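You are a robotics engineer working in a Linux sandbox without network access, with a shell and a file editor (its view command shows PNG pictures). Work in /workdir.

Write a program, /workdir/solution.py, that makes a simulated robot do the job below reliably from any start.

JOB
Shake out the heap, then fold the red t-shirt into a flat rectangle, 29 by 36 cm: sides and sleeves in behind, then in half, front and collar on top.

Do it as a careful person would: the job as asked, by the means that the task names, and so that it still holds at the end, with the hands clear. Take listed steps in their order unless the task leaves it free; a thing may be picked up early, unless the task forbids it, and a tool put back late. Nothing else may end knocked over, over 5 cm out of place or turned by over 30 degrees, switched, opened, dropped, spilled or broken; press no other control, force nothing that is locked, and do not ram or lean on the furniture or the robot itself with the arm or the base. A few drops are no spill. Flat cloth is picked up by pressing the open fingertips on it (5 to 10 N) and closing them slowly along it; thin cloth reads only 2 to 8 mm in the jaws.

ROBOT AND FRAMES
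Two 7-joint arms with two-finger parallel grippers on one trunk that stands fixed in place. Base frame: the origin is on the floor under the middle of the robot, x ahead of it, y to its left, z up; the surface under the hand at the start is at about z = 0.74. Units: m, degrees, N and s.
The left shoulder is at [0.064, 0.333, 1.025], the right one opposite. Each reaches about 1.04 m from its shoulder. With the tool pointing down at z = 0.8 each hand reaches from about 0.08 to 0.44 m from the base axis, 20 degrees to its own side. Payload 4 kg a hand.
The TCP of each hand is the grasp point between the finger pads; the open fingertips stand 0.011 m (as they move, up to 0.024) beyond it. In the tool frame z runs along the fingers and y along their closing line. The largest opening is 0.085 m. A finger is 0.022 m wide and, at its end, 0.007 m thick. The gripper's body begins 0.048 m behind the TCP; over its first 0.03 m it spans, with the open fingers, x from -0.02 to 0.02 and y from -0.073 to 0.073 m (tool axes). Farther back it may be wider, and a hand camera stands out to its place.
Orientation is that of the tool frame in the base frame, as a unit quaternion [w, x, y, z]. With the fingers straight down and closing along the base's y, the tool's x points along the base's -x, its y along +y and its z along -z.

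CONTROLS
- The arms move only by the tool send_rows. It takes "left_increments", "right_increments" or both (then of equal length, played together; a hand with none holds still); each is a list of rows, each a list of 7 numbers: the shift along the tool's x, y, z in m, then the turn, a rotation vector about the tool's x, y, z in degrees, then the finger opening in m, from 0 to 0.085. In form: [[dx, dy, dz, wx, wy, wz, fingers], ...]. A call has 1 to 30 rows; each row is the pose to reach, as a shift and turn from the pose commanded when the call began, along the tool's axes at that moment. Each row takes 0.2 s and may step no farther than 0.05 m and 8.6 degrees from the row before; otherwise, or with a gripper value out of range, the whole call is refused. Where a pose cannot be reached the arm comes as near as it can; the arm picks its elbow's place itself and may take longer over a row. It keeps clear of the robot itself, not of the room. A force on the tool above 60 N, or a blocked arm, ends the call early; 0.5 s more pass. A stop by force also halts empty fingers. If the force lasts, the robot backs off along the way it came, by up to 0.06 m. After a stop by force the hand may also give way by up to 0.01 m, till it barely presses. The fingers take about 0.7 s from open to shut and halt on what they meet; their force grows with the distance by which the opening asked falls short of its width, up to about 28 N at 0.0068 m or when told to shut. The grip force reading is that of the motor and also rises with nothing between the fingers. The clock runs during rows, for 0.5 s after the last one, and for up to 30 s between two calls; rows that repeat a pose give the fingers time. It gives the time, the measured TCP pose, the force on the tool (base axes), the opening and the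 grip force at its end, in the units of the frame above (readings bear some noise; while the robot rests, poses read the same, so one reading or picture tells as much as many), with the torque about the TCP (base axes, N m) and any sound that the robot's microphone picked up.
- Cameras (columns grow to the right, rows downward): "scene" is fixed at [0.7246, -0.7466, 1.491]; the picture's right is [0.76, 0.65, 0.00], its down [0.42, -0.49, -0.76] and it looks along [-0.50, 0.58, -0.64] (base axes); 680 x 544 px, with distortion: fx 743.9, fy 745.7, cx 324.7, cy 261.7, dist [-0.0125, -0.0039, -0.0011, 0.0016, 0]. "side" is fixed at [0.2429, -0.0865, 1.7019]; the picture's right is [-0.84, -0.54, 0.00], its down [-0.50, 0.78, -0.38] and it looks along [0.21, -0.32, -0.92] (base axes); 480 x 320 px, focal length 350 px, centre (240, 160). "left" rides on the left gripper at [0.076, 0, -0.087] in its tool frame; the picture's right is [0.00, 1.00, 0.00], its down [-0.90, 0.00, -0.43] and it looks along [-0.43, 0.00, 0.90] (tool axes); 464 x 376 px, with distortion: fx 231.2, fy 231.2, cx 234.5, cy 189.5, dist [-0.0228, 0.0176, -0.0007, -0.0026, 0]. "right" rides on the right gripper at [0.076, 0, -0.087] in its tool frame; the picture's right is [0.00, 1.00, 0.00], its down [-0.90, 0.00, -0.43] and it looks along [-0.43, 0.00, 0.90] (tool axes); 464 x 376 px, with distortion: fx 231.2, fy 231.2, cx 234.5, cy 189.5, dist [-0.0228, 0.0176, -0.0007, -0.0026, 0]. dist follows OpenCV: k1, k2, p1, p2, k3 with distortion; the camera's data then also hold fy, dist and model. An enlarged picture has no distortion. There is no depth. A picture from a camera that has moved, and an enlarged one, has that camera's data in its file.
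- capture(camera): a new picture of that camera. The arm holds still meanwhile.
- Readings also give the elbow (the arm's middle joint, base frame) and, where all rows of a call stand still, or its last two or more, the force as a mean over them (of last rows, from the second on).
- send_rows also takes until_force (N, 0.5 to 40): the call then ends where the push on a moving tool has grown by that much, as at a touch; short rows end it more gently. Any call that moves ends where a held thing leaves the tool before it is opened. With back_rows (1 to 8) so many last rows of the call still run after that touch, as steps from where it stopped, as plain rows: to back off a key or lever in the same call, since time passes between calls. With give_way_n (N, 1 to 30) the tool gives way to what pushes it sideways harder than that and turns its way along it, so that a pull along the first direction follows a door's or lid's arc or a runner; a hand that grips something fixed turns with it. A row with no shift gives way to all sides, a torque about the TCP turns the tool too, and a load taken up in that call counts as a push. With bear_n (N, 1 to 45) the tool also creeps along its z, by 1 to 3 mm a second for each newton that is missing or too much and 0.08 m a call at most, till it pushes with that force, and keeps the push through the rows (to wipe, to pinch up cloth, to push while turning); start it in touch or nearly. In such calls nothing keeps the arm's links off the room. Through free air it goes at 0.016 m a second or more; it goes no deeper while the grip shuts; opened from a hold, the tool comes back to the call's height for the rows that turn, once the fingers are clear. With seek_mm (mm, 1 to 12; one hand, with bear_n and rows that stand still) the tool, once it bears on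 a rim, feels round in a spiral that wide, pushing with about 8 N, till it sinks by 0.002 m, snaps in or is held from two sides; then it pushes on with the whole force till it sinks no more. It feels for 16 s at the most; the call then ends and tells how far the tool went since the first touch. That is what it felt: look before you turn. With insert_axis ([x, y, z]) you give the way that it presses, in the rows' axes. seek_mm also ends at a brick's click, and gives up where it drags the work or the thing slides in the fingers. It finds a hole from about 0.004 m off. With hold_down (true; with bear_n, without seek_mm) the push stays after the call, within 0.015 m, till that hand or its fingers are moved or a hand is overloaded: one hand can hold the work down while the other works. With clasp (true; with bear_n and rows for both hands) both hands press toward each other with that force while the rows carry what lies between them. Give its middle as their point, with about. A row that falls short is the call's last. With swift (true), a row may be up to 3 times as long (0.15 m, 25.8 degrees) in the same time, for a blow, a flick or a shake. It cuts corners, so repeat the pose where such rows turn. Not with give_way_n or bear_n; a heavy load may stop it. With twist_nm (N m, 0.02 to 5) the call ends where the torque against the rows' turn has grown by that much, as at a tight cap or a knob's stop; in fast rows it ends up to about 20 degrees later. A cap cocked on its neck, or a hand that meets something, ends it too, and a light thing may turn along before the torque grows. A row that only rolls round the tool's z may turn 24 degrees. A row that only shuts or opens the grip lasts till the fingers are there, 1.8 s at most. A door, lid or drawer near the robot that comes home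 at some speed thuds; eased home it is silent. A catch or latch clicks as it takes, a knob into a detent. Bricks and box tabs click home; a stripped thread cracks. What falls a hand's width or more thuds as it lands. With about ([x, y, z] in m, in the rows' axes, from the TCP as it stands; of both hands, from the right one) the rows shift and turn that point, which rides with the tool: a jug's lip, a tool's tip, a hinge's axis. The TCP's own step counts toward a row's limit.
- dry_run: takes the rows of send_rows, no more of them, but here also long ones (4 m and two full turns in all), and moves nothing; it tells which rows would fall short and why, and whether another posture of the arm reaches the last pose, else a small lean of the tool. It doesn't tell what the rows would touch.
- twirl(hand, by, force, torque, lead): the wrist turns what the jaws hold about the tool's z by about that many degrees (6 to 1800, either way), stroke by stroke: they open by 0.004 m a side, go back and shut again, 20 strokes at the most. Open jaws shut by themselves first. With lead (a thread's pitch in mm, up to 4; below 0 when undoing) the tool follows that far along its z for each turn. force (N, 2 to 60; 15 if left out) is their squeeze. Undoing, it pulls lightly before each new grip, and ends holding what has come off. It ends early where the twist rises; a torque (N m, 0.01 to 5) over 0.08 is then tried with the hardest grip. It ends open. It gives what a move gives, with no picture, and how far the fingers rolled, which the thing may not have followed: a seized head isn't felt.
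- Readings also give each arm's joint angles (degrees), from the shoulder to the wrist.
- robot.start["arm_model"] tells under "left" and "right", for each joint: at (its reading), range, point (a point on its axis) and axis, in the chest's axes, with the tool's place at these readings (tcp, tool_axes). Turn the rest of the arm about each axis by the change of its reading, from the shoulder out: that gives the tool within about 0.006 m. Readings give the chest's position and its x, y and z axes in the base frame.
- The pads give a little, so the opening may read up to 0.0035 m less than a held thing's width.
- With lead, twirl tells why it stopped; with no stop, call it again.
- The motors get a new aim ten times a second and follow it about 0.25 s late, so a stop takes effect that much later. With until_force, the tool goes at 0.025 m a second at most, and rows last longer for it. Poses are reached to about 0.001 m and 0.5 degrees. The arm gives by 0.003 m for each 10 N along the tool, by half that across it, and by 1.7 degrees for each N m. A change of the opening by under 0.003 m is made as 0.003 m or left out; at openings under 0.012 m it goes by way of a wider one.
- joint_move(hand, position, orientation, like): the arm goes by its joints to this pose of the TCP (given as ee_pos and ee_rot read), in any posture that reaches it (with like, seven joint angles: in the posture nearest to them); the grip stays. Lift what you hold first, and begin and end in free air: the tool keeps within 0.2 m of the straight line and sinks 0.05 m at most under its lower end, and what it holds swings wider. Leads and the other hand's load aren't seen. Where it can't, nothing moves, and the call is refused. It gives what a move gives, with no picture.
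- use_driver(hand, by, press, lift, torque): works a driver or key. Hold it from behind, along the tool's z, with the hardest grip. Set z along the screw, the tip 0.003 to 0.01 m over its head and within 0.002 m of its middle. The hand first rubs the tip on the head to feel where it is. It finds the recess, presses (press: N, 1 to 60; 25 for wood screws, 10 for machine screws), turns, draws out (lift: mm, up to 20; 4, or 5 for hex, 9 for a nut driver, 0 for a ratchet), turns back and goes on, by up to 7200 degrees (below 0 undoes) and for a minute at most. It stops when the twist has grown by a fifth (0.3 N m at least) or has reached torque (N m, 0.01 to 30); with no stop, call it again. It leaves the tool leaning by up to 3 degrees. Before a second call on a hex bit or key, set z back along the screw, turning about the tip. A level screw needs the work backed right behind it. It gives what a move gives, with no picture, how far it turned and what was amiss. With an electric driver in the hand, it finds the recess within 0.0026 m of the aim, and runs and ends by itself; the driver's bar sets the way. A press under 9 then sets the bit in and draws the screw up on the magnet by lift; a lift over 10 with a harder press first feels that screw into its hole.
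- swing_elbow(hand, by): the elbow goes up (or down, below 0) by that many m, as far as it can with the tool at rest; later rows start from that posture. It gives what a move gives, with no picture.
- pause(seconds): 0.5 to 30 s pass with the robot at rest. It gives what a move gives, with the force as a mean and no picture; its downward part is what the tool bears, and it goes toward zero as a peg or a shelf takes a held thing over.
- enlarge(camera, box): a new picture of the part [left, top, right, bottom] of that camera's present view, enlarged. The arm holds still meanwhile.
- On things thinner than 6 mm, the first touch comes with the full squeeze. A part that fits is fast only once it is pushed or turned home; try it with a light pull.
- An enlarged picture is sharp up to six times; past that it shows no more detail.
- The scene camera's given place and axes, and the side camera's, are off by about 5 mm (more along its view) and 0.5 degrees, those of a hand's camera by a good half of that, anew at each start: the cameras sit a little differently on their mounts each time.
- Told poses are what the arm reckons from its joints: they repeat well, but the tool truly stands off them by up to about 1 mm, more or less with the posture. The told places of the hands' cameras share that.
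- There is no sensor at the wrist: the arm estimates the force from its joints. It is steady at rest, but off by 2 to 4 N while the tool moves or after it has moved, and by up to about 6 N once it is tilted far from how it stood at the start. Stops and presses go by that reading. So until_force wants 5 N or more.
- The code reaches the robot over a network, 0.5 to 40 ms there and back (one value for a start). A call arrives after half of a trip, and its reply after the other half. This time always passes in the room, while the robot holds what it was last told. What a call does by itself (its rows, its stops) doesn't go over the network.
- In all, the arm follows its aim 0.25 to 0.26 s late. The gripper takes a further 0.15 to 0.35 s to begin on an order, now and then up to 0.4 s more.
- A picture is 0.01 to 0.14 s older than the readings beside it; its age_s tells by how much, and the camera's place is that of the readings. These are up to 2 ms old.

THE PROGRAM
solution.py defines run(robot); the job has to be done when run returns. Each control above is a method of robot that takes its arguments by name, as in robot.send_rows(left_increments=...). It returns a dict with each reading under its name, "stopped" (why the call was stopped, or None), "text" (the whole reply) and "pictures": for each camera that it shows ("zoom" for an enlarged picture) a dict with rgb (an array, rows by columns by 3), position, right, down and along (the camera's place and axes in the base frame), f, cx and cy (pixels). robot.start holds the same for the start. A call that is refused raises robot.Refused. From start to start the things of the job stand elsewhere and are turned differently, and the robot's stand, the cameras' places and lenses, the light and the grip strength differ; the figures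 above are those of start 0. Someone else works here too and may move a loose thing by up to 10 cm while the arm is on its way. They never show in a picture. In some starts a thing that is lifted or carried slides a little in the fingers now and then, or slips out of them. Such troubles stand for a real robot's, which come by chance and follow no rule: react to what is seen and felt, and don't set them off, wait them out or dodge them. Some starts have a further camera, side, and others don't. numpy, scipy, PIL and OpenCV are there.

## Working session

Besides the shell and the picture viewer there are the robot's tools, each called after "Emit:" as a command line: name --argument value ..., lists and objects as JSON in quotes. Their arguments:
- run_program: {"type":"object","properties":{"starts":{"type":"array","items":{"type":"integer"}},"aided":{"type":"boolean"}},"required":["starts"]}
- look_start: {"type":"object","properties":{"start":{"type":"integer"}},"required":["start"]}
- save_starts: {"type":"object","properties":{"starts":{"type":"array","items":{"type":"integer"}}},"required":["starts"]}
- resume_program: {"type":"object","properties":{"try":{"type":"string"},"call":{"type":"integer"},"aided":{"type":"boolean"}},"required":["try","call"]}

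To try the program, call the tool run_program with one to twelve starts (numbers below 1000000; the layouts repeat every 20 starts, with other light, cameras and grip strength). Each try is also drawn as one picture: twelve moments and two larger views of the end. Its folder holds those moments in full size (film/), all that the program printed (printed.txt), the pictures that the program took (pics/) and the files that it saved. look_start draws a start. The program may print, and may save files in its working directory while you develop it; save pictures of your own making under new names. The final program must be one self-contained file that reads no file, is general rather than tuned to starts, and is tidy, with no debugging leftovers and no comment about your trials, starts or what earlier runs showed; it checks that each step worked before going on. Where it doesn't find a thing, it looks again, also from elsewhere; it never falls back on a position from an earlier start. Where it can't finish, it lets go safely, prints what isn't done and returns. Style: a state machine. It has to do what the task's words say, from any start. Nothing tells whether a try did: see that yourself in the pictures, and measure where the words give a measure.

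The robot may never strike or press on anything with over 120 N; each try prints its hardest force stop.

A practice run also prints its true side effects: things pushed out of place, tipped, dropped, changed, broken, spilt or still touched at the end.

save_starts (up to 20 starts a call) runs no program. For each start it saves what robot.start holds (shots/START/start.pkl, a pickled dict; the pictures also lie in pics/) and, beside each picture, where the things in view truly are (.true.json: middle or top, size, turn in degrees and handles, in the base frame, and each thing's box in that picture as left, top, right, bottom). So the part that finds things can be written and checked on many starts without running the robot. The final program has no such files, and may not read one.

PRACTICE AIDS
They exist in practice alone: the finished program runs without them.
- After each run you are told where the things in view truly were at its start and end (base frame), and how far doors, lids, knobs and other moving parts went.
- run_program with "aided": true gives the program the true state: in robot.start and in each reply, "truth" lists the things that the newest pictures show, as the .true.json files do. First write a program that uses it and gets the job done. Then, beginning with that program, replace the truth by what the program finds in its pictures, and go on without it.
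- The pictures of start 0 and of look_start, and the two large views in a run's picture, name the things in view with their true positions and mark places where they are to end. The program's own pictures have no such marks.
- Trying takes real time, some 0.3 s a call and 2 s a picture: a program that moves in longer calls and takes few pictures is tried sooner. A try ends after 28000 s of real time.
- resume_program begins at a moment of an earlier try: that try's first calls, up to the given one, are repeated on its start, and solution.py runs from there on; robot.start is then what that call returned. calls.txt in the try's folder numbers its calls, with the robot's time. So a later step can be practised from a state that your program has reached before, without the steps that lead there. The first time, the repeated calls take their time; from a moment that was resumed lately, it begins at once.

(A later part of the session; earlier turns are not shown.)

```bash
cd /workdir && sed -n 1,520p solution.py
```

```text
"""Shake out the heaped red t-shirt, spread it and fold it to 29 by 36 cm.

The heap is shaken from hand to hand until two opposite tips are held. The shirt is then laid
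doubled, by its shoulders and by one side until it lies open, front up. One side falls in behind
as the shirt is turned over, the other is folded in, and the shoulders are carried onto the hem.
Every step is checked by the fingers' gap and the hand cameras, and is done anew if it failed.

Points on the table are complex numbers x + iy in the base frame. Points on the shirt are
complex too: the real part runs towards the collar, the imaginary part across the chest.
"""
from collections import namedtuple

import cv2
import numpy as np
from scipy.ndimage import gaussian_filter1d
from scipy.spatial.transform import Rotation

HANDS = ("left", "right")
SIDE = {"left": 1, "right": -1}
OTHER = {"left": "right", "right": "left"}
SHOULDER = {hand: 0.06 + 0.33j * SIDE[hand] for hand in HANDS}
SHOULDER_Z, UPPER_ARM, FOREARM, HAND_LENGTH = 1.025, 0.421, 0.314, 0.31
TABLE_Z = 0.74
MID_Y = -0.02
SHELF_X, SHELF_Z, MAST_GAP = 0.6, 1.18, 0.22
WORKSPACE = [0.2, -0.85, TABLE_Z + 0.015], [0.94, 0.75, 1.7]
WIDE, PINCH, SHUT = 0.085, 0.045, 0.0
FINGERTIP, OPEN_FINGERTIP = 0.0215, 0.011
LEANS = (np.arange(-96, 97, 3)[:, None] + 1j * np.arange(-96, 97, 3)).ravel()
TIME_LIMIT, MOST_SURVEYS, MOST_MISSES = 1800, 8, 3

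FOLDED_WIDTH, FOLDED_LENGTH, TOLERANCE = 0.29, 0.36, 0.018
STRIP_WIDTH = FOLDED_WIDTH - 0.01
HALF_OUTLINE = np.array([-0.018, -0.016 + 0.03j, -0.010 + 0.056j, 0.076j, -0.016 + 0.091j,
                         -0.070 + 0.2j, -0.172 + 0.36j, -0.285 + 0.275j, -0.27 + 0.228j,
                         -0.66 + 0.223j, -0.66])
SEAM, CUFF, HEM_CORNER = HALF_OUTLINE[[5, 6, 9]]
HEM_LENGTH = 2 * HEM_CORNER.imag

CELL, MAP_CORNER, MAP_SHAPE = 0.002, 1.06 + 0.66j, (480, 860)
MAP = MAP_CORNER - CELL * (np.arange(MAP_SHAPE[0])[:, None] + 1j * np.arange(MAP_SHAPE[1]))
STEP = 0.004

Goal = namedtuple("Goal", "position rotation opening", defaults=(None, None, None))


# ---------------------------------------------------------------- geometry

def unit(z):
    return z / abs(z)


def dot(a, b):
    return (a * np.conj(b)).real


def xyz(point, z):
    return np.array([point.real, point.imag, z])


def flat(position):
    return position[0] + 1j * position[1]


def mirror(point, origin, direction):
    return origin + direction * np.conj((point - origin) / direction)


def resample(points):
    arc = np.r_[0, np.cumsum(abs(np.diff(points)))]
    at = np.arange(0, arc[-1], STEP)
    return np.interp(at, arc, points.real) + 1j * np.interp(at, arc, points.imag)


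def tool(heading, lean=0j):
    """Fingers down with the camera towards heading, then tipped by lean (degrees) its way."""
    upright = Rotation.from_euler("xz", [np.pi, np.angle(heading)])
    return Rotation.from_rotvec([lean.imag, -lean.real, 0], degrees=True) * upright


def outward(hand, point):
    return unit(point - SHOULDER[hand])


def easy_lean(hand, position, wanted=0j, level=None):
    """The lean nearest to the wanted one that suits the arm and keeps the wrist off shelf and mast.

    A lean along the direction level is avoided as far as can be.
    """
    tilt, way = np.radians(abs(LEANS)), np.angle(LEANS)
    fingers = np.c_[np.sin(tilt) * np.cos(way), np.sin(tilt) * np.sin(way), -np.cos(tilt)]
    wrist = position - HAND_LENGTH * fingers
    arm = wrist - xyz(SHOULDER[hand], SHOULDER_Z)
    reach = np.linalg.norm(arm, axis=1)
    arm /= reach[:, None]
    sag = xyz(outward(hand, flat(position)), -1)
    sag = sag - (arm @ sag)[:, None] * arm
    sag /= np.linalg.norm(sag, axis=1)[:, None]
    inner = np.arccos(np.clip((FOREARM**2 + reach**2 - UPPER_ARM**2) / (2 * FOREARM * reach), -1, 1))
    bend = np.cos(inner) * (arm * fingers).sum(1) + np.sin(inner) * (sag * fingers).sum(1)
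    strains = (reach - 0.71, 0.29 - reach, (np.cos(np.radians(102)) - bend) / 5,
               np.minimum(wrist[:, 0] - SHELF_X, wrist[:, 2] - SHELF_Z), MAST_GAP - abs(flat(wrist.T)))
    cost = abs(LEANS - wanted) ** 2 + 1e6 * np.maximum(strains, 0).sum(0)
    if level is not None:
        cost += 8 * dot(LEANS, level) ** 2
    return LEANS[np.argmin(cost)]


def completed(goal, before):
    """The goal kept within the workspace, with what it leaves open taken from the one before."""
    position, rotation, opening = (old if new is None else new for old, new in zip(before, goal))
    return Goal(np.clip(position, *WORKSPACE), rotation, opening)


def easy_goal(hand, point, z, heading, lean=0j, opening=None):
    position = xyz(point, z)
    return Goal(position, tool(heading, easy_lean(hand, position, lean)), opening)


def free_goal(hand, point, z, pitch=0, opening=None):
    """A pose with the wrist at ease, the fingers pitched away from the shoulder."""
    heading = outward(hand, point)
    return easy_goal(hand, point, z, heading, pitch * heading, opening)


# ---------------------------------------------------------------- seeing

def project(picture, points):
    rays = points - picture["position"]
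    depth = np.maximum(rays @ picture["along"], 1e-3)
    x, y = rays @ picture["right"] / depth, rays @ picture["down"] / depth
    k1, k2, p1, p2, _ = picture.get("dist", [0] * 5)
    r = np.minimum(x * x + y * y, 4)
    scale = 1 + k1 * r + k2 * r * r
    u = x * scale + 2 * p1 * x * y + p2 * (r + 2 * x * x)
    v = y * scale + p1 * (r + 2 * y * y) + 2 * p2 * x * y
    return ((u * picture["f"] + picture["cx"]).astype(np.float32),
            (v * picture.get("fy", picture["f"]) + picture["cy"]).astype(np.float32))


def past_fingers(picture):
    """The pixels of a hand camera that its own open fingers leave free."""
    free = np.ones(picture["rgb"].shape[:2], np.uint8)
    finger = np.array([[70, 25], [112, 25], [150, 80], [250, 100], [250, 200], [0, 200],
                       [0, 125], [92, 125], [70, 70]])
    for side in (1, -1):
        cv2.fillPoly(free, [(finger * [side, 1] + [picture["cx"], picture["cy"]]).astype(np.int32)], 0)
    return free


def top_view(pictures, z):
    """The pictures laid on the plane at height z, each where it looks down most steeply."""
    points = np.dstack([MAP.real, MAP.imag, np.full(MAP_SHAPE, z)])
    image, best = np.zeros(MAP_SHAPE + (3,), np.uint8), np.zeros(MAP_SHAPE)
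    for picture in pictures:
        u, v = project(picture, points)
        rays = points - picture["position"]
        steep = -rays[..., 2] / np.linalg.norm(rays, axis=2)
        steep *= cv2.remap(past_fingers(picture), u, v, cv2.INTER_NEAREST) * (rays @ picture["along"] > 0.05)
        better = steep > best
        image[better] = cv2.remap(picture["rgb"], u, v, cv2.INTER_CUBIC)[better]
        best[better] = steep[better]
    return image


def redness(image):
    colour = cv2.GaussianBlur(image.astype(np.float32), (0, 0), 0.8)
    return (colour[..., 0] - 2 * colour[..., 1] + colour[..., 2]) / (colour.sum(2) + 25)


class View:
    """The red cloth as seen from above. Its area is in square metres; the open shirt covers 0.345."""

    def __init__(self, pictures, z=TABLE_Z + 0.008):
        self.image = top_view(pictures, z)
        red = cv2.morphologyEx((redness(self.image) > 0.14).astype(np.uint8), cv2.MORPH_OPEN, np.ones((3, 3)))
        contours, _ = cv2.findContours(red, cv2.RETR_EXTERNAL, cv2.CHAIN_APPROX_NONE)
        self.area = 0.0
        if not contours:
            return
        contour = max(contours, key=cv2.contourArea)
        self.mask = cv2.fillPoly(np.zeros_like(red), [contour], 1) > 0
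        self.cloth = MAP[self.mask]
        self.area = len(self.cloth) * CELL**2
        self.print = MAP[(cv2.erode(self.mask.astype(np.uint8), np.ones((9, 9))) > 0) & (red == 0)]
        edge = MAP[contour[:, 0, 1], contour[:, 0, 0]]
        if (edge.conj() * np.roll(edge, -1)).imag.sum() < 0:
            edge = edge[::-1]
        edge = gaussian_filter1d(edge, 1.5, mode="wrap")
        self.edge = resample(np.r_[edge, edge[0]])

    def farthest(self, point):
        return self.edge[np.argmax(abs(self.edge - point))]

    def extreme(self, direction, among=slice(None)):
        edge = self.edge[among]
        return edge[np.argmax(dot(edge, direction))]

    def nearest(self, point):
        return self.edge[np.argmin(abs(self.edge - point))]

    def inward(self, tip):
        return unit(self.cloth[abs(self.cloth - tip) < 0.05].mean() - tip)

    def inset(self, tip, depth=0.025):
        return tip + depth * self.inward(tip)

    def lobe(self, held):
        """A sleeve or corner that sticks out sideways from a shirt trailed from held, if there is one."""
        before, after = np.roll(self.edge, 12), np.roll(self.edge, -12)
        bulges = ((before - self.edge) / unit(after - before)).imag * (abs(abs(self.edge - held) - 0.33) < 0.09)
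        return self.edge[np.argmax(bulges)] if bulges.max() > 0.015 else None

    def sleeve(self):
        """A sleeve of a shirt that lies doubled, its fold away from the robot: the lobe beside the hem."""
        tip = self.extreme(-1)
        hem, neck = sorted((self.extreme(1j), self.extreme(-1j)), key=lambda end: abs(abs(end - tip) - HEM_LENGTH))
        middle = (tip + hem) / 2
        if not (-0.07 < abs(hem - tip) - HEM_LENGTH < 0.1 and abs(self.nearest(middle) - middle) < 0.025):
            return tip
        return self.extreme(1j * (tip - neck) * np.sign((tip - neck).imag), abs(self.edge - neck) < 0.4)

    def shows_collar(self, up):
        """Whether a collar stands out beyond the corners at that end of the folded shirt."""
        edge = (self.edge - self.cloth.mean()) / up
        edge = edge[(edge.real > 0.1) & (abs(edge.imag) < 0.125)]
        collar, corners = edge.real[abs(edge.imag) < 0.08], edge.real[abs(edge.imag) > 0.1]
        return len(collar) * len(corners) > 0 and collar.mean() - corners.mean() > 0.001

    def rectangle(self):
        """The short and the long side of the smallest rectangle round the cloth."""
        return sorted(cv2.minAreaRect(np.c_[self.edge.real, self.edge.imag].astype(np.float32))[1])

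    def shows_print(self, chest):
        return np.sum(abs(self.print - chest) < 0.15) > 60

    def match(self, before, after):
        """For each edge point taken as the middle of the neck: the misfit, turn and origin.

        The shirt's outline is compared for the lengths before and after that point, and gentle
        bending counts for little.
        """
        steps = np.arange(-round(before / STEP), round(after / STEP) + 1)
        shape = resample(HALF_OUTLINE)[abs(steps)]
        shape = shape.real + 1j * np.sign(steps) * shape.imag
        pieces = self.edge[(np.arange(len(self.edge))[:, None] + steps) % len(self.edge)]
        middles = pieces.mean(1)
        pieces, centred = pieces - middles[:, None], shape - shape.mean()
        turns = unit(pieces @ centred.conj())
        errors = ((pieces / turns[:, None] - centred) / unit(np.gradient(shape))).imag
        bends = np.linalg.qr(np.vander(np.linspace(-1, 1, len(steps)), 4))[0]
        misfits = np.sqrt(((errors - 0.75 * errors @ bends @ bends.T) ** 2).mean(1))
        return misfits, turns, middles - turns * shape.mean()

    def is_square(self, corner):
        """Whether the outline makes a clean right angle at this edge point."""
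        index, steps = np.argmin(abs(self.edge - corner)), np.arange(10, 36)
        before, after = (self.edge[(index + way * steps) % len(self.edge)].mean() - corner for way in (-1, 1))
        return 72 < np.degrees(np.angle(before / after)) < 106


class Shirt:
    """The shirt's parts in a view, found from its collar with both shoulders or with one sleeve."""

    def __init__(self, view):
        self.view = view
        both, turns, origins = view.match(0.18, 0.18)
        misfits = np.min([both / 0.0036, view.match(0.1, 0.46)[0] / 0.0058, view.match(0.46, 0.1)[0] / 0.0058], 0)
        self.neck = int(np.argmin(misfits))
        self.misfit, self.up, self.origin = misfits[self.neck], turns[self.neck], origins[self.neck]
        self.found = self.misfit < min(1, 4.4 * view.area)
        self.near = 1 if (1j * self.up).real < 0 else -1
        self.face_up = view.shows_print(self.place(-0.17))

    def place(self, point, side=1):
        return self.origin + self.up * (point.real + 1j * side * point.imag)

    def own(self, point):
        return (point - self.origin) / self.up

    def shoulder(self, across, side):
        """The point of the top edge that lies so far from the shirt's middle line."""
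        edge = self.view.edge[(self.neck + side * np.arange(62)) % len(self.view.edge)]
        return edge[np.argmin(abs(side * self.own(edge).imag - across))]

    def seam(self):
        return self.shoulder(SEAM.imag, self.near)

    def hem_corner(self):
        return self.view.extreme(self.up * (-1 + 1j * self.near))

    def lies_across(self):
        """Whether the shirt lies spread across the table, one whole side towards the robot."""
        return (self.view.area > 0.235 and abs(self.up.imag) > 0.9
                and 0.5 < abs(self.hem_corner() - self.seam()) < 0.68)

    def ready_to_fold(self):
        corner = self.hem_corner()
        return (self.face_up and self.view.area > 0.278 and self.lies_across() and self.view.is_square(corner)
                and abs(corner - self.seam()) > 0.54 and self.near * self.own(corner).imag > 0.1)


class Strip:
    """A shirt whose far side is folded in, measured from that fold."""

    def __init__(self, view, up):
        self.view = view
        middle = view.cloth.mean()
        far = view.edge[(view.edge.real > middle.real) & (abs(view.edge.imag - middle.imag) < 0.22)]
        slope, offset = np.polyfit(far.imag, far.real, 1)
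        self.waviness = np.std(far.real - slope * far.imag)
        self.origin = offset + (slope + 1j) * middle.imag
        self.up, self.across = unit(slope + 1j) * np.sign(up.imag), unit(-1 + 1j * slope)
        self.edge = self.own(view.edge)
        self.top, self.length = self.edge.real.max(), np.ptp(self.edge.real)

    def own(self, point):
        return dot(point - self.origin, self.up) + 1j * dot(point - self.origin, self.across)

    def place(self, point):
        return self.origin + point.real * self.up + point.imag * self.across

    def is_straight(self):
        return self.waviness < 0.008 and 0.62 < self.length < 0.72

    def widths(self):
        """The width at nine places, from the shoulders down to the hem."""
        stations = self.top - np.linspace(0.15, 0.95, 9) * self.length
        return np.array([self.edge.imag[abs(self.edge.real - station) < 0.015].max() for station in stations])

    def top_edge(self, across):
        return self.edge.real[abs(self.edge.imag - across) < 0.01].max() + 1j * across


# ---------------------------------------------------------------- moving

class Arms:
    """Both arms, moved through goals in the base frame."""

    def __init__(self, robot):
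        self.robot, self.reading = robot, robot.start
        self.opening = {hand: WIDE if self.gap(hand) > 0.02 else SHUT for hand in HANDS}

    def call(self, control, **arguments):
        reply = getattr(self.robot, control)(**arguments)
        if "left_ee_pos" in reply:
            self.reading = reply
        return reply

    def position(self, hand):
        return np.array(self.reading[hand + "_ee_pos"])

    def point(self, hand):
        return flat(self.position(hand))

    def rotation(self, hand):
        return Rotation.from_quat(np.roll(self.reading[hand + "_ee_rot"], -1))

    def lean(self, hand):
        fingers = self.rotation(hand).apply([0, 0, 1])
        return np.degrees(np.arccos(np.clip(-fingers[2], -1, 1))) * np.exp(1j * np.angle(flat(fingers)))

    def heading(self, hand):
        return flat((tool(1, 0j) * tool(1, self.lean(hand)).inv() * self.rotation(hand)).apply([1, 0, 0]))

    def gap(self, hand):
        return self.reading[hand + "_opening"]

    def holding(self, hands=HANDS):
        return all(0.0008 < self.gap(hand) < 0.03 for hand in hands)

    def span(self):
        return np.linalg.norm(self.position("left") - self.position("right"))

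    def shifted(self, hand, shift=0j, rise=0.0, opening=None):
        return Goal(self.position(hand) + xyz(shift, rise), None, opening)

    def picture(self, camera):
        return self.call("capture", camera=camera)["pictures"][camera]

    def rows(self, legs, step, turn):
        """For each row, the number of its leg and each hand's full goal."""
        now = {hand: Goal(self.position(hand), self.rotation(hand), self.opening[hand])
               for hand in HANDS if any(hand in leg for leg in legs)}
        rows = []
        for number, leg in enumerate(legs):
            goals = {hand: completed(leg.get(hand, Goal()), now[hand]) for hand in now}
            shifts = {hand: goals[hand].position - now[hand].position for hand in now}
            turns = {hand: (now[hand].rotation.inv() * goals[hand].rotation).as_rotvec() for hand in now}
            count = int(np.ceil(max(leg.get("rows", 1),
                                    *(np.linalg.norm(shift) / step for shift in shifts.values()),
                                    *(np.degrees(np.linalg.norm(by)) / turn for by in turns.values()))))
            for part in np.arange(1, count + 1) / count:
                rows.append((number, {hand: Goal(now[hand].position + part * shifts[hand],
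                                                 now[hand].rotation * Rotation.from_rotvec(part * turns[hand]),
                                                 goals[hand].opening) for hand in now}))
            now = goals
        return rows

    def increments(self, rows):
        arguments = {}
        for hand in rows[0][1]:
            back, start = self.rotation(hand).inv(), self.position(hand)
            arguments[hand + "_increments"] = [
                np.r_[back.apply(goals[hand].position - start),
                      (back * goals[hand].rotation).as_rotvec(degrees=True), goals[hand].opening].tolist()
                for _, goals in rows]
        return arguments

    def miss(self, goals):
        return max(np.linalg.norm(goal.position - self.position(hand)) for hand, goal in goals.items())

    def move(self, *legs, pace=1, **options):
        """Go through the legs, passing over any that fall short; true if the last is reached."""
        if pace > 1:
            options["swift"] = True
        legs = list(legs)
        while legs:
            rows = self.rows(legs, 0.045 * pace, 8 * pace)
            sent = rows[:30]
            reply = self.call("send_rows", **self.increments(sent), **options)
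            arrived = self.miss(sent[-1][1]) < 0.025
            number, goals = sent[-1] if arrived else min(sent, key=lambda row: self.miss(row[1]))
            self.opening.update({hand: goal.opening for hand, goal in goals.items()})
            if reply["stopped"] or (arrived and len(rows) == len(sent)):
                return arrived and not reply["stopped"]
            last = dict(rows)
            legs = [last[later] for later in range(number + (not arrived), len(legs))]
        return False

    def joint_move(self, hand, goal):
        try:
            self.call("joint_move", hand=hand, position=goal.position.tolist(),
                      orientation=np.roll(goal.rotation.as_quat(), 1).tolist(),
                      like=[0, -5, -25, 55, 12, 104, -22])
        except self.robot.Refused:
            return False
        return True

    def settle_elbow(self, hand):
        """Raise an elbow that has swung out sideways, which would wind the arm up."""
        if abs(self.reading[hand + "_joint angles"][2]) > 35:
            try:
                self.call("swing_elbow", hand=hand, by=0.3)
            except self.robot.Refused:
                pass

    def wound_up(self, hand):
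        return (np.abs(self.reading[hand + "_joint angles"][::2]) > [65, 60, 100, 100]).any()


def look_goal(hand, shift=0j):
    heading = np.exp(-0.14j * SIDE[hand])
    return Goal(xyz(0.36 + 1j * (MID_Y + 0.16 * SIDE[hand]) + shift, 1.38), tool(heading, 30 * heading), WIDE)


def park_goal(hand):
    return free_goal(hand, 0.25 + 0.68j * SIDE[hand], 1.2, 20, WIDE)


def easy_heading(hand, stations):
    """Which way the camera should face, +1 or -1 along the ridge, at (point, ridge) stations."""
    def worst_roll(sign):
        rolls = np.unwrap([np.angle(sign * ridge / outward(hand, point)) for point, ridge in stations])
        return np.abs(rolls).max()
    return min((1, -1), key=worst_roll)


def share_out(first, second):
    """Two points, given to the hands so that the arms do not cross."""
    def cost(left, right):
        a, b = SHOULDER["left"], SHOULDER["right"]
        crossed = (((b - a) / (left - a)).imag * ((right - a) / (left - a)).imag < 0
                   and ((a - b) / (right - b)).imag * ((left - b) / (right - b)).imag < 0)
        return crossed + abs(left - a) ** 2 + abs(right - b) ** 2
    return dict(zip(HANDS, min((first, second), (second, first), key=lambda pair: cost(*pair))))


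def halfway_goal(hand, position):
    """A low place between the position and the look pose, in front of the shelf."""
    return xyz((flat(position) + flat(look_goal(hand).position)) / 2, max(position[2], TABLE_Z + 0.17))


class Handling:
    """What the hands do with cloth."""

    def __init__(self, robot):
        self.arms = Arms(robot)
        self.misses = 0

    def withdraw(self, shift=0j):
        """Bring the empty hands up over the table, their cameras looking down on it."""
        arms = self.arms
        goals = {hand: look_goal(hand, shift) for hand in HANDS}
        back = {hand: Goal(halfway_goal(hand, arms.position(hand))) for hand in HANDS}
        if not arms.move(back, goals, pace=2):
            for hand in HANDS:
                if arms.point(hand).real > SHELF_X:
                    arms.move({hand: Goal(halfway_goal(hand, arms.position(hand)))})
        for hand in HANDS:
            if arms.wound_up(hand) or arms.miss({hand: goals[hand]}) > 0.03:
                arms.joint_move(hand, goals[hand])

    def look(self, z=TABLE_Z + 0.008, shift=0j):
        self.withdraw(shift)
        return View([self.arms.picture(hand) for hand in HANDS], z)

    def pinch(self, points, headings, leans=None):
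        """Press the open fingertips on the cloth and close them: a ridge along the heading."""
        arms, via, above, down = self.arms, {}, {}, {}
        self.misses += 1
        if len(points) == 2 and abs(points["left"] - points["right"]) < 0.18:
            return False
        far = any(point.real > SHELF_X for point in points.values())
        for hand, point in points.items():
            lean = easy_lean(hand, xyz(point, TABLE_Z + 0.05), leans[hand] if leans else 0j, 1j * headings[hand])
            rotation = tool(headings[hand], lean)
            position = xyz(point, TABLE_Z + 0.009) - rotation.apply([0, 0, FINGERTIP])
            via[hand] = Goal(halfway_goal(hand, position), rotation, PINCH)
            above[hand] = Goal(position + [0, 0, 0.06 if far else 0.12], rotation, PINCH)
```

```bash
cd /workdir && sed -n 520,940p solution.py
```

```text
            above[hand] = Goal(position + [0, 0, 0.06 if far else 0.12], rotation, PINCH)
            down[hand] = Goal(position)
        for hand in HANDS:
            if hand not in points and not arms.holding([hand]):
                via[hand] = above[hand] = park_goal(hand)
        if not arms.move(*[via] * far, above, {**down, "rows": 3}, pace=2):
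            return False
        arms.move({**{hand: Goal() for hand in points}, "rows": 3},
                  {hand: Goal(opening=SHUT) for hand in points}, bear_n=7)
        if any(arms.gap(hand) > 0.014 for hand in points):
            arms.move({hand: Goal(opening=SHUT) for hand in points})
        if arms.holding(points):
            self.misses = 0
        return self.misses == 0

    def pinch_tip(self, hand, view, tip):
        inward = view.inward(tip)
        heading = inward * easy_heading(hand, [(tip, inward)])
        return self.pinch({hand: view.inset(tip, 0.02)}, {hand: heading})

    def pinch_pair(self, points):
        """Pinch a point with each hand, the ridges in line."""
        ridge = unit(points["left"] - points["right"])
        stations = {hand: [(points[hand], ridge), (0.5 + 0.28j * SIDE[hand], 1j)] for hand in HANDS}
        return self.pinch(points, {hand: ridge * easy_heading(hand, stations[hand]) for hand in HANDS})

    def release(self, hands=HANDS, wipe=0j):
        """Let go, stroke the pinched edge flat along wipe and lift the fingers off."""
        arms = self.arms
        arms.move({hand: Goal(opening=0.035) for hand in hands})
        legs = [{hand: easy_goal(hand, arms.point(hand) + part * wipe, arms.position(hand)[2] + rise,
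                                 arms.heading(hand), arms.lean(hand)) for hand in hands}
                for part, rise in ((1, 0), (1.2, 0.06))]
        arms.move({**legs[0], "rows": 2}, legs[1])

    def shake(self, hands):
        arms, high, low = self.arms, {}, {}
        for hand in hands:
            position, rotation = arms.position(hand), arms.rotation(hand)
            fingers = rotation.apply([0, 0, 1])
            axis = np.cross(fingers, [0, 0, -1])
            flick = Rotation.from_rotvec(20 * axis / np.linalg.norm(axis), degrees=True)
            high[hand] = Goal(position, rotation)
            low[hand] = Goal(position + HAND_LENGTH * (flick.apply(fingers) - fingers), flick * rotation)
        arms.move(*[low, high] * 3, pace=3)
        return arms.holding(hands)

    def shake_and_trail(self, hand):
        """Hang the shirt from one hand, shake it and trail it along the table; the view of it."""
        arms, side, other = self.arms, SIDE[hand], OTHER[hand]
        start, end = (-0.40, 0.43) if hand == "left" else (0.28, -0.60)
        lifted = arms.move({hand: free_goal(hand, 0.47 + 1j * (arms.point(hand).imag / 2 - 0.05 * side), 1.2, 20),
                            other: park_goal(other)},
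                           {hand: free_goal(hand, 0.45 - 0.16j * side, 1.64, 90)}, pace=2)
        if not (lifted and arms.holding([hand]) and self.shake([hand])):
            return None
        watch = 0.33 + 1j * (start + 0.15 * side)
        heading = np.sqrt(outward(other, watch))
        arrived = arms.move({hand: free_goal(hand, 0.47 + 1j * start, 1.53, 90)},
                            {hand: free_goal(hand, 0.47 + 1j * (start + 0.3 * side), 1.33, 55)},
                            {hand: free_goal(hand, 0.47 + 1j * end, TABLE_Z + 0.06),
                             other: Goal(xyz(watch, 1.3), tool(heading, 30 * heading))}, pace=2)
        return View([arms.picture(other)]) if arrived and arms.holding([hand]) else None

    def shake_and_lay(self, drop, far, stretch=0.0, middle=MID_Y):
        """Lift the shirt with both hands, shake it and lay it down away from the robot.

        It hangs down by drop and its held edge ends at x = far. The hands first go apart by
        stretch, or until the cloth is tight.
        """
        arms = self.arms
        line = arms.point("left") - arms.point("right")
        headings = {hand: 1j if dot(arms.heading(hand), line) > 0 else -1j for hand in HANDS}
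        span, top = arms.span(), TABLE_Z + drop + 0.12

        def both(x, z, pitch):
            return {hand: easy_goal(hand, x + 1j * (middle + SIDE[hand] * span / 2), z, headings[hand], pitch)
                    for hand in HANDS}

        arms.move({hand: arms.shifted(hand, rise=0.05) for hand in HANDS}, both(0.5, 1.0, 10), pace=2)
        if not arms.holding():
            return False
        for hand in HANDS:
            arms.settle_elbow(hand)
        if not (arms.move(both(0.47, top, 60), pace=2) and arms.holding()):
            return False
        if stretch > 0:
            apart = {hand: arms.shifted(hand, 0.5j * SIDE[hand] * stretch) for hand in HANDS}
            slack = arms.move(apart, until_force=5)
            span = arms.span()
            if not slack:
                span -= 0.02
                arms.move(both(0.47, top, 60), pace=2)
        if not (arms.holding() and self.shake(HANDS)):
            return False
        back = far - drop - 0.005
        arrived = arms.move({**both(back, TABLE_Z + drop + 0.05, 55), "rows": 6},
                            both(back, TABLE_Z + drop + 0.04, 55),
                            {**both(back + 0.05, TABLE_Z + drop - 0.03, 50), "rows": 2},
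                            both((back + far) / 2, TABLE_Z + drop * 0.54, 25),
                            both(far, TABLE_Z + 0.04, 0), pace=2)
        if not (arrived and arms.holding()):
            return False
        self.release()
        return True

    def carry_over(self, targets, arch, height, wipe):
        """Carry what both hands pinch to the targets and leave it there, raised by height.

        Each hand's way is arched by the share arch of its length.
        """
        arms, legs = self.arms, []
        for angle in np.linspace(0, np.pi, 9)[1:]:
            leg, part = {}, (1 - np.cos(angle)) / 2
            for hand in HANDS:
                way = targets[hand] - arms.point(hand)
                z = TABLE_Z + 0.026 + part * height + arch * abs(way) * np.sin(angle)
                leg[hand] = easy_goal(hand, arms.point(hand) + part * way, z, arms.heading(hand),
                                      (1 - part) * arms.lean(hand))
            legs.append(leg)
        if not (arms.move(*legs) and arms.holding()):
            return False
        self.release(wipe=wipe)
        return True

    def pat(self, points, along):
        """Press the wide open fingertips, in line with along, down on each of the points in turn."""
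        arms, hand = self.arms, "left" if points.mean().imag > 0 else "right"
        heading = 1j * along * np.sign((1j * along).real)
        via = Goal(halfway_goal(hand, xyz(points[0], TABLE_Z)), tool(heading))
        arms.move({hand: via, OTHER[hand]: park_goal(OTHER[hand])}, pace=2)
        for point in points:
            rotation = tool(heading, easy_lean(hand, xyz(point, TABLE_Z + 0.05), level=along))
            position = xyz(point, TABLE_Z + 0.012) - rotation.apply([0, 0, OPEN_FINGERTIP])
            above, down = ({hand: Goal(position + [0, 0, rise], rotation, WIDE)} for rise in (0.07, 0))
            arms.move(above, above, {**down, "rows": 3})
            arms.move({hand: arms.shifted(hand, rise=0.07)})

    def put_down(self):
        """Lay whatever is held on the table and let go."""
        arms = self.arms
        hands = [hand for hand in HANDS if arms.holding([hand])]
        if hands and max(arms.position(hand)[2] for hand in hands) > TABLE_Z + 0.12:
            width = min(arms.span(), 0.5) / 2 * (len(hands) - 1)
            goals = {hand: park_goal(hand) for hand in HANDS}
            goals.update({hand: free_goal(hand, 0.58 + 1j * SIDE[hand] * width, TABLE_Z + 0.08) for hand in hands})
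            arms.move(goals, pace=2)
        self.release()


# ---------------------------------------------------------------- the job

class Job:
    """The state machine: each state acts, checks and returns the next state."""

    def __init__(self, robot):
        self.hands = Handling(robot)
        self.arms = self.hands.arms
        self.view = self.shirt = self.holder = self.seam = self.up = None
        self.heaps = self.passes = self.surveys = 0
        self.report = "Not done: the shirt could not be spread and folded."

    def late(self):
        return self.arms.reading["t"] > TIME_LIMIT

    def begin(self):
        for hand in HANDS:
            self.arms.joint_move(hand, look_goal(hand))
        return self.survey

    def survey(self):
        """Look at the shirt and choose the step that brings it nearer to lying flat, front up."""
        self.view = self.hands.look()
        self.surveys += 1
        if self.view.area < 0.01:
            return self.search
        if self.view.area < 0.15 or self.surveys > MOST_SURVEYS:
            return self.pick_up
        shirt = self.shirt = Shirt(self.view)
        if not shirt.found:
            return self.pick_up
        if not shirt.lies_across():
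            return self.lay_by_shoulders
        return self.fold_first_side if shirt.ready_to_fold() else self.turn_by_seam

    def search(self):
        """Look for the shirt from other places."""
        for shift in (-0.35j, 0.25j, 0.12, -0.1):
            self.view = self.hands.look(shift=shift)
            if self.view.area >= 0.01:
                return self.pick_up
        self.report = "Not done: the shirt is nowhere to be seen, so it is not folded."
        return self.give_up

    def retry(self, state):
        """After a pinch that caught nothing: let go and try again, or start afresh."""
        self.hands.put_down()
        return state if self.hands.misses <= MOST_MISSES else self.start_afresh

    def recover(self):
        """After a carry that went wrong: go on from the hand that still holds, if only one does."""
        self.passes = 0
        holders = [hand for hand in HANDS if self.arms.holding([hand])]
        if len(holders) == 1 and not self.late() and holders[0] != self.holder:
            self.holder = holders[0]
            return self.shake_out
        self.hands.put_down()
        return self.survey

    def start_afresh(self):
        """Have the shirt picked up and shaken out again, however it lies."""
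        self.surveys = np.inf
        return self.survey

    def pick_up(self):
        """Pinch a tip of the shirt: a sleeve or a near tip if it is laid out, else one after another."""
        if self.late():
            return self.give_up
        self.heaps += 1
        self.passes = 0
        view, side, vary = self.view, (-1) ** self.heaps, self.heaps % 5 == 0
        if not vary and self.surveys == 1 and np.ptp(view.edge.imag) > 0.65:
            tip = view.sleeve()
        elif not vary and view.area > 0.1:
            tip = view.extreme(-1 + 0.6j * side)
        else:
            tip = view.extreme(np.exp(2.4j * self.heaps))
        if not 0.24 < tip.real < 0.8:
            tip = view.nearest(0.5 + 1j * (view.cloth.mean().imag + 0.3 * side))
        return self.take(tip)

    def take(self, tip):
        self.holder = "left" if tip.imag > -0.2 else "right"
        caught = self.hands.pinch_tip(self.holder, self.view, tip)
        return self.shake_out if caught else self.retry(self.start_afresh)

    def shake_out(self):
        """Shake the shirt from one hand and pass on to another tip, until two opposite tips are held."""
        holder, other = self.holder, OTHER[self.holder]
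        view = self.view = self.hands.shake_and_trail(holder)
        if view is None or view.area < 0.02:
            return self.recover
        held = self.arms.point(holder)
        tip, lobe = view.farthest(held), view.lobe(held)
        self.passes += 1
        opposite = abs(tip - held) > 0.715 - 0.011 * self.passes or self.passes == 6
        if not opposite and self.passes % 2 and abs(tip - held) > 0.56 and lobe is not None:
            self.hands.release([holder])
            return self.take(lobe)
        if not opposite and self.passes in (2, 3):
            tip = view.extreme(unit(tip - held) * np.exp(0.9j * SIDE[holder]))
        if not self.hands.pinch_tip(other, view, tip):
            return self.retry(self.start_afresh)
        if opposite:
            return self.lay_by_tips
        self.hands.release([holder])
        self.holder = other
        return self.shake_out

    def lay_by_tips(self):
        """Lay the shirt doubled between two opposite tips, which brings its shoulders to light."""
        self.holder, self.surveys = None, 0
        return self.survey if self.hands.shake_and_lay(0.48, 0.75, 0.79 - self.arms.span()) else self.recover

    def lay_by_shoulders(self):
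        """Hang the shirt by its shoulders and lay it down, which opens the hem."""
        points = [self.view.inset(self.shirt.shoulder(SEAM.imag, side), 0.022) for side in (1, -1)]
        if not self.hands.pinch_pair(share_out(*points)):
            return self.retry(self.survey)
        if not self.hands.shake_and_lay(0.6, 0.85, middle=0.1):
            return self.recover
        self.seam = self.arms.point("right")
        return self.lay_by_side

    def lay_by_side(self):
        """Hang the shirt by its right edge and lay it across the table, which opens a sleeve."""
        view = self.view = self.hands.look()
        if view.area < 0.18:
            return self.survey
        corner, seam = view.extreme(-1 - 1j), view.nearest(self.seam + 0.02)
        if not 0.48 < abs(seam - corner) < 0.68:
            return self.start_afresh
        self.up = 1j
        return self.lay_across(seam + 0.022 * unit(corner - seam), corner)

    def turn_by_seam(self):
        """Turn the shirt over by its near shoulder seam and hem corner, which smooths the hem."""
        seam, corner = self.shirt.seam(), self.shirt.hem_corner()
        self.up = 1j * np.sign(self.shirt.up.imag)
        return self.lay_across(seam + 0.022 * unit(corner - seam), corner)

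    def turn_by_cuff(self):
        """Turn the shirt over by its near cuff and hem corner, which draws out the shoulders and the collar."""
        view = self.view
        cuff = view.extreme(-1 + 0.3 * self.up, view.edge.real > 0.235)
        below = dot(cuff - view.edge, self.up) > 0.25
        if not below.any():
            return self.pick_up
        corner = view.extreme(-1 - self.up, below)
        stretch = abs(CUFF - HEM_CORNER) + 0.015 - abs(cuff - corner)
        return self.lay_across(view.inset(cuff, 0.02), corner, 0.68, 0.91, stretch)

    def lay_across(self, top, corner, drop=0.58, far=0.84, stretch=0.03):
        """Pinch the top and the hem corner of one side, shake the shirt and lay it with its collar towards up."""
        hand = "left" if self.up.imag > 0 else "right"
        if not self.hands.pinch_pair({hand: top, OTHER[hand]: self.view.inset(corner)}):
            return self.retry(self.survey)
        return self.check_spread if self.hands.shake_and_lay(drop, far, stretch) else self.recover

    def check_spread(self):
        """Fold a shirt that lies open with its front up; else choose how to lay it once more."""
        view = self.view = self.hands.look()
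        self.surveys += 1
        if view.area < 0.24 or self.surveys > MOST_SURVEYS:
            return self.survey
        shirt = self.shirt = Shirt(view)
        if not (shirt.found and dot(shirt.up, self.up) > 0.85):
            return self.turn_by_cuff
        if shirt.ready_to_fold():
            return self.fold_first_side
        if shirt.face_up and shirt.misfit > 0.8:
            return self.turn_by_cuff
        return self.turn_by_seam if shirt.lies_across() else self.lay_by_shoulders

    def fold_first_side(self):
        """Turn the shirt face down by its fold line, so that this side falls in behind."""
        shirt, side = self.shirt, self.shirt.near
        top = shirt.shoulder(FOLDED_WIDTH / 2, side)
        hem = self.view.nearest(shirt.hem_corner() - 1j * side * shirt.up * (HEM_CORNER.imag - FOLDED_WIDTH / 2))
        along = unit(hem - top)
        self.up = 1j * np.sign(shirt.up.imag)
        if not self.hands.pinch_pair(share_out(top + 0.022 * along, hem - 0.032 * along)):
            return self.retry(self.survey)
        laid = self.hands.shake_and_lay(0.5, 0.735, 0.025, middle=0.0)
        return self.fold_second_side if laid else self.recover

    def fold_second_side(self):
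        """Fold the near side and its sleeve over onto the back."""
        view = self.view = self.hands.look()
        if view.area < 0.23:
            return self.survey
        strip = Strip(view, self.up)
        corner, cuff = view.extreme(strip.across - strip.up), view.extreme(strip.across + 0.3 * strip.up)
        if not (strip.is_straight() and abs(strip.widths()[4:-1] - 0.37).max() < 0.03
                and abs(strip.own(corner).imag - 0.37) < 0.04 and strip.own(cuff).imag > 0.45):
            return self.survey
        points = share_out(*(view.inset(tip, 0.025 + 0.006 * self.hands.misses) for tip in (cuff, corner)))
        line = strip.place(1j * STRIP_WIDTH)
        targets = {hand: mirror(point, line, strip.up) + 0.025 * strip.across for hand, point in points.items()}
        headings = {hand: strip.up * easy_heading(hand, [(points[hand], strip.up), (targets[hand], strip.up)])
                    for hand in HANDS}
        if not self.hands.pinch(points, headings):
            return self.retry(self.fold_second_side)
        folded = self.hands.carry_over(targets, 0.36, 0.016, -0.04 * strip.across)
        return self.fold_in_half if folded else self.recover

    def fold_in_half(self):
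        """Carry the shoulders over onto the hem, which brings front and collar on top."""
        view = self.view = self.hands.look(TABLE_Z + 0.012)
        if view.area < 0.15:
            return self.start_afresh
        strip = Strip(view, self.up)
        widths = strip.widths()
        if not (strip.is_straight() and abs(widths[:4] - STRIP_WIDTH).max() < 0.025
                and 0.235 < widths.min() and widths.max() < STRIP_WIDTH + 0.03):
            return self.start_afresh
        self.up = strip.up
        sides = dict(zip(HANDS, (-1, 1) if strip.up.imag > 0 else (1, -1)))
        depth = 0.014 + 0.008 * self.hands.misses
        points = {hand: strip.place(strip.top_edge(widths[0] / 2 + 0.11 * side) - depth)
                  for hand, side in sides.items()}
        line = strip.place(strip.top - FOLDED_LENGTH + 0j)
        targets = {hand: mirror(point, line, strip.across) + 0.04 * strip.up for hand, point in points.items()}
        slopes = {hand: unit(0.5 * side * strip.up - strip.across) for hand, side in sides.items()}
        leans = {hand: (18 + 6 * side) * slopes[hand] for hand, side in sides.items()}
        if not self.hands.pinch(points, slopes, leans):
            return self.retry(self.fold_in_half)
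        return self.pat_flat if self.hands.carry_over(targets, 0.2, 0.035, -0.06 * strip.up) else self.recover

    def pat_flat(self):
        """Press down the folds, beginning at the collar's end."""
        view = self.view = self.hands.look(TABLE_Z + 0.02)
        if not 0.08 < view.area < 0.125:
            return self.start_afresh
        spots = 1j * np.linspace(-0.11, 0.11, 4) * np.sign(self.up.imag)
        self.hands.pat(view.cloth.mean() + self.up * np.r_[spots[::-1] - 0.075, spots + 0.095], self.up)
        return self.inspect

    def inspect(self):
        """Measure the folded shirt; begin again unless it is a full rectangle of the right size, front up."""
        view = self.view = self.hands.look(TABLE_Z + 0.02)
        if view.area < 0.05:
            return self.start_afresh
        width, length = view.rectangle()
        if (max(abs(width - FOLDED_WIDTH), abs(length - FOLDED_LENGTH)) > TOLERANCE
                or view.area < 0.87 * width * length
                or not (view.shows_print(view.cloth.mean()) and view.shows_collar(-self.up))):
            return self.start_afresh
        self.report = f"The shirt is shaken out and folded to {100 * width:.1f} by {100 * length:.1f} cm."
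        return None

    def give_up(self):
        self.hands.put_down()
        self.hands.withdraw()
        return None


def run(robot):
    job = Job(robot)
    state, faults = job.begin, 0
    while state and faults < 8:
        try:
            state = state()
        except (robot.Refused, ValueError):
            faults += 1
            state = job.recover if faults < 6 else job.give_up
    print(job.report)
```

```bash
cd /workdir && cat dev/dbg.py; echo ------; cat dev/x1.py; echo -----; cat dev/sum.sh; echo ----; for s in 100 101 102 103 104 105 106 107 108 109 110 111; do echo "$s: $(cat runs/024_start$s/printed.txt | tr '\n' '|' | cut -c1-300)"; done; ls runs/024_start105
```

```text
# ================================================================ DEV ONLY
import os, sys, time, pickle
np.set_printoptions(precision=3, suppress=True)
_LOG = open('log.txt', 'w') if 'runs' in os.getcwd() else sys.stdout
_print = print
def print(*a, **k): _print(*a, file=_LOG, flush=True)
START = int(''.join(c for c in os.getcwd().split('start')[-1].split('_')[0] if c.isdigit()) or 0) if 'start' in os.getcwd() else 0
class D: n = 0; calls = 0; state = ''; views = 0; last = None; arms = None; job = None
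def cell(p): q = (MAP_CORNER - p) / CELL; return int(round(q.imag)), int(round(q.real))
def truth():
    t = [t for t in D.arms.reading.get('truth', []) if 'own_corners' in t]
    return t[0] if t else None
_call = Arms.call
def call(self, control, **a):
    D.arms = self; t = self.reading['t']; w = time.time(); D.calls += 1
    try: r = _call(self, control, **a)
    except Exception as e: print('REFUSED', control, e); raise
    who = [sys._getframe(2).f_code.co_name]
    if control in ('send_rows', 'joint_move', 'swing_elbow'):
        hs = [h for h in HANDS if h + '_increments' in a or a.get('hand') == h]; L = self.reading
        print(f"#{D.calls} {who[0]}/{control[:2]}{len(a.get(hs[0]+'_increments', []))} {L['t']-t:.1f}s r{time.time()-w:.0f} t{L['t']}", *[f"|{h[0]} {np.round(L[h+'_ee_pos'],3)} F{np.round(L[h+'_force']).astype(int).tolist()} o{L[h+'_opening']*1000:.1f} q{np.round(L[h+'_joint angles']).astype(int).tolist()}".replace(', ', ',') for h in hs])
        if r['stopped']: print('   STOP', r['stopped'][:110])
        for l in r['text'].split('\n'):
            if 'short' in l or 'sound' in l: print('   TEXT', l[:300])
    elif control == 'dry_run':
        if 'short' in r['text']: print('   DRY', r['text'][:200])
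    elif control in ('capture', 'enlarge'):
        D.n += 1; p = r['pictures'][a['camera'] if control == 'capture' else 'zoom']
        pickle.dump(dict(pic=p, rep={k: v for k, v in r.items() if k != 'pictures'}), open(f"snap_{D.n:03d}_{a['camera']}_{D.state if control == 'capture' else 'zoom'}.pkl", 'wb'))
    return r
Arms.call = call
def save_top():
    cv2.imwrite(D.name, D.last)
_view = View.__init__
def view(self, *a, **k):
    _view(self, *a, **k)
    if D.arms is None: return
    im = self.image[..., ::-1].copy(); t = truth(); D.views += 1
    if t:
        for n, c in zip('HhSsN', t['own_corners'] + [t['neck']]):
            u, v = cell(c[0] + 1j * c[1]); cv2.circle(im, (u, v), 2, (255, 255, 0), -1); cv2.putText(im, n, (u + 4, v), 0, 0.5, (255, 255, 0), 1)
        print('   TRUTH', t['own_corners'], 'neck', t['neck'], 'open', t['lies_open'], 'top', t['top_z'])
    D.last = im; D.name = f'top_{D.views:02d}_{D.state}.jpg'; save_top()
    if self.area > 0:
        rect = cv2.minAreaRect(np.c_[self.edge.real, self.edge.imag].astype(np.float32))
        s = Shirt(self)
        print(f'   VIEW {D.views} call {D.calls} area {self.area:.3f} rect {np.round(sorted(rect[1]),3)} fill {self.area/rect[1][0]/rect[1][1]:.2f} collar {s.misfit:.2f} up {np.degrees(np.angle(s.up)):.0f} face {s.face_up} hem {s.lies_across()}')
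View.__init__ = view
_pinch = Handling.pinch
def pinch(self, points, headings, *a, **k):
    if D.last is not None:
        for h, p in points.items():
            cv2.line(D.last, cell(p - 0.011 * headings[h]), cell(p + 0.011 * headings[h]), (0, 255, 0), 2); cv2.putText(D.last, h[0], cell(p + 0.02), 0, 0.5, (0, 255, 0), 1)
        save_top()
    return _pinch(self, points, headings, *a, **k)
Handling.pinch = pinch
def drive(job, state, limit=14, tmax=330):
    t0 = job.arms.reading['t']; D.job = job
    for _ in range(limit):
        D.state = state.__name__; print('STATE', D.state)
        state = state()
        if not state or (job.arms.reading['t'] - t0 > tmax and not state.__name__.startswith(('fold', 'insp', 'pat'))): break
def closeups(job):
    if job.arms.miss({h: look_goal(h) for h in HANDS}) > 0.05: return
    for h in HANDS:
        p = job.arms.picture(h); c = job.view.cloth.mean(); u, v = project(p, xyz(c, 0.76)[None]); u, v = int(u[0]), int(v[0])
        r = job.arms.call('enlarge', camera=h, box=[max(0, u - 100), max(0, v - 81), min(464, u + 100), min(376, v + 81)])
        cv2.imwrite(f'end_{h}.jpg', r['pictures']['zoom']['rgb'][..., ::-1])
    cv2.imwrite('end_scene.jpg', job.arms.picture('scene')['rgb'][..., ::-1])
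_strip = Strip.__init__
def strip(self, *a):
    _strip(self, *a)
    print(f'   STRIP wav {self.waviness*1000:.1f} len {self.length:.3f} widths', self.widths())
Strip.__init__ = strip
------
def run(robot):
    job = Job(robot)
    drive(job, job.begin, 200, 800); print(job.report); closeups(job)
-----
#!/bin/bash
for d in /workdir/runs/$1_*; do echo "== $(basename $d)"; awk '/^STATE/{printf "%s%s", (n++?" > ":""), $2} /^#/{t=$5; c=$1; w=$2} /VIEW/&&!/area 0.0|area 0.1[0-3]/{printf " [v%s a%s c%s %s%s]", $2,$6,$(NF-6),($(NF-2)=="True"?"F":""),($NF=="True"?"H":"")} /left the tool/{printf " !SLIP(%s %s %s)", c,w,$6} /limit at|blocked/{printf " !FORCE(%s %s)",c,w} /TEXT.*short/{printf " !short(%s %s)",c,w} /REFUSED/{printf " !REFUSED"} END{print "",t}' $d/log.txt | sed 's/shake_out/rope/g; s/lay_by_//g; s/survey/sv/g'; done
----
100: The shirt is shaken out and folded to 29.7 by 36.1 cm.|
101: The shirt is shaken out and folded to 28.8 by 35.7 cm.|
102: The shirt is shaken out and folded to 28.6 by 36.0 cm.|
103: The shirt is shaken out and folded to 28.5 by 37.0 cm.|
104: The shirt is shaken out and folded to 29.6 by 36.8 cm.|
105: The shirt is shaken out and folded to 29.5 by 35.6 cm.|
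106: The shirt is shaken out and folded to 29.5 by 35.9 cm.|
107: The shirt is shaken out and folded to 29.8 by 35.9 cm.|
108: The shirt is shaken out and folded to 29.9 by 35.8 cm.|
109: The shirt is shaken out and folded to 29.0 by 37.4 cm.|
110: The shirt is shaken out and folded to 28.5 by 36.7 cm.|
111: The shirt is shaken out and folded to 28.8 by 36.0 cm.|
calls.txt
film
film.png
pics
printed.txt
solution.py
```

```bash
cd /workdir && cat runs/024_start105/calls.txt | cut -c1-150 | head -150
```

```text
1 8.7 s joint_move
2 15.6 s joint_move
3 16.5 s send_rows
4 16.6 s capture
5 16.6 s capture
6 19.4 s send_rows
7 22.1 s send_rows
8 24.9 s send_rows
9 27.6 s send_rows
10 31.8 s send_rows
11 31.9 s capture
12 34.4 s send_rows
13 40.6 s send_rows
14 42.1 s send_rows
15 43.6 s send_rows
16 46.8 s send_rows
17 49.5 s send_rows
18 54.0 s send_rows
19 54.0 s capture
20 56.9 s send_rows
21 59.6 s send_rows
22 61.7 s send_rows
23 63.1 s send_rows
24 66.4 s send_rows
25 69.2 s send_rows
26 74.6 s send_rows
27 74.6 s capture
28 77.3 s send_rows
29 83.5 s send_rows
30 86.2 s send_rows
31 87.8 s swing_elbow
32 89.6 s send_rows
33 92.3 s send_rows
34 93.1 s send_rows
35 96.0 s send_rows
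36 102.8 s send_rows
37 104.7 s send_rows
38 106.0 s send_rows
39 110.0 s send_rows
40 114.7 s joint_move
41 114.7 s capture
42 114.8 s capture
43 117.6 s send_rows
44 121.3 s send_rows
45 125.0 s send_rows
46 127.8 s send_rows
47 132.7 s send_rows
48 132.7 s capture
49 136.5 s send_rows
50 139.4 s send_rows
51 141.5 s send_rows
52 142.8 s send_rows
53 146.1 s send_rows
54 148.8 s send_rows
55 153.9 s send_rows
56 153.9 s capture
57 157.7 s send_rows
58 163.8 s send_rows
59 165.7 s send_rows
60 167.0 s send_rows
61 170.7 s send_rows
62 173.4 s send_rows
63 178.3 s send_rows
64 178.3 s capture
65 180.5 s send_rows
66 181.8 s send_rows
67 184.9 s send_rows
68 191.0 s send_rows
69 193.7 s send_rows
70 196.4 s send_rows
71 201.3 s send_rows
72 201.3 s capture
73 205.6 s send_rows
74 209.3 s send_rows
75 211.4 s send_rows
76 212.8 s send_rows
77 217.6 s send_rows
78 220.2 s send_rows
79 221.9 s send_rows
80 223.2 s send_rows
81 226.7 s send_rows
82 232.6 s joint_move
83 232.6 s capture
84 232.6 s capture
85 235.5 s send_rows
86 238.8 s send_rows
87 242.1 s send_rows
88 245.6 s send_rows
89 249.6 s send_rows
90 252.0 s send_rows
91 254.7 s send_rows
92 256.0 s send_rows
93 259.1 s send_rows
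94 259.1 s capture
95 259.2 s capture
96 261.9 s send_rows
97 268.0 s send_rows
98 270.9 s send_rows
99 273.8 s send_rows
100 278.6 s send_rows
101 278.6 s capture
102 282.1 s send_rows
103 284.6 s send_rows
104 285.7 s send_rows
105 287.1 s send_rows
106 289.9 s send_rows
107 292.7 s send_rows
108 296.6 s send_rows
109 296.7 s capture
110 299.4 s send_rows
111 305.5 s send_rows
112 306.8 s send_rows
113 308.2 s send_rows
114 311.3 s send_rows
115 314.0 s send_rows
116 318.9 s send_rows
117 318.9 s capture
118 321.8 s send_rows
119 325.0 s send_rows
120 327.7 s send_rows
121 329.5 s swing_elbow
122 331.0 s send_rows
123 333.4 s send_rows
124 334.1 s send_rows
125 337.1 s send_rows
126 342.5 s send_rows
127 343.8 s send_rows
128 345.3 s send_rows
129 349.2 s send_rows
130 353.2 s joint_move
131 353.2 s capture
132 353.2 s capture
133 357.2 s send_rows
134 361.0 s send_rows
135 365.2 s send_rows
136 368.1 s send_rows
137 372.7 s send_rows
138 372.7 s capture
139 375.6 s send_rows
140 381.7 s send_rows
141 384.4 s send_rows
142 386.9 s swing_elbow
143 389.5 s send_rows
144 392.1 s send_rows
145 394.8 s send_rows
146 400.4 s send_rows
147 402.5 s send_rows
148 403.8 s send_rows
149 407.8 s send_rows
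150 412.4 s joint_move
```

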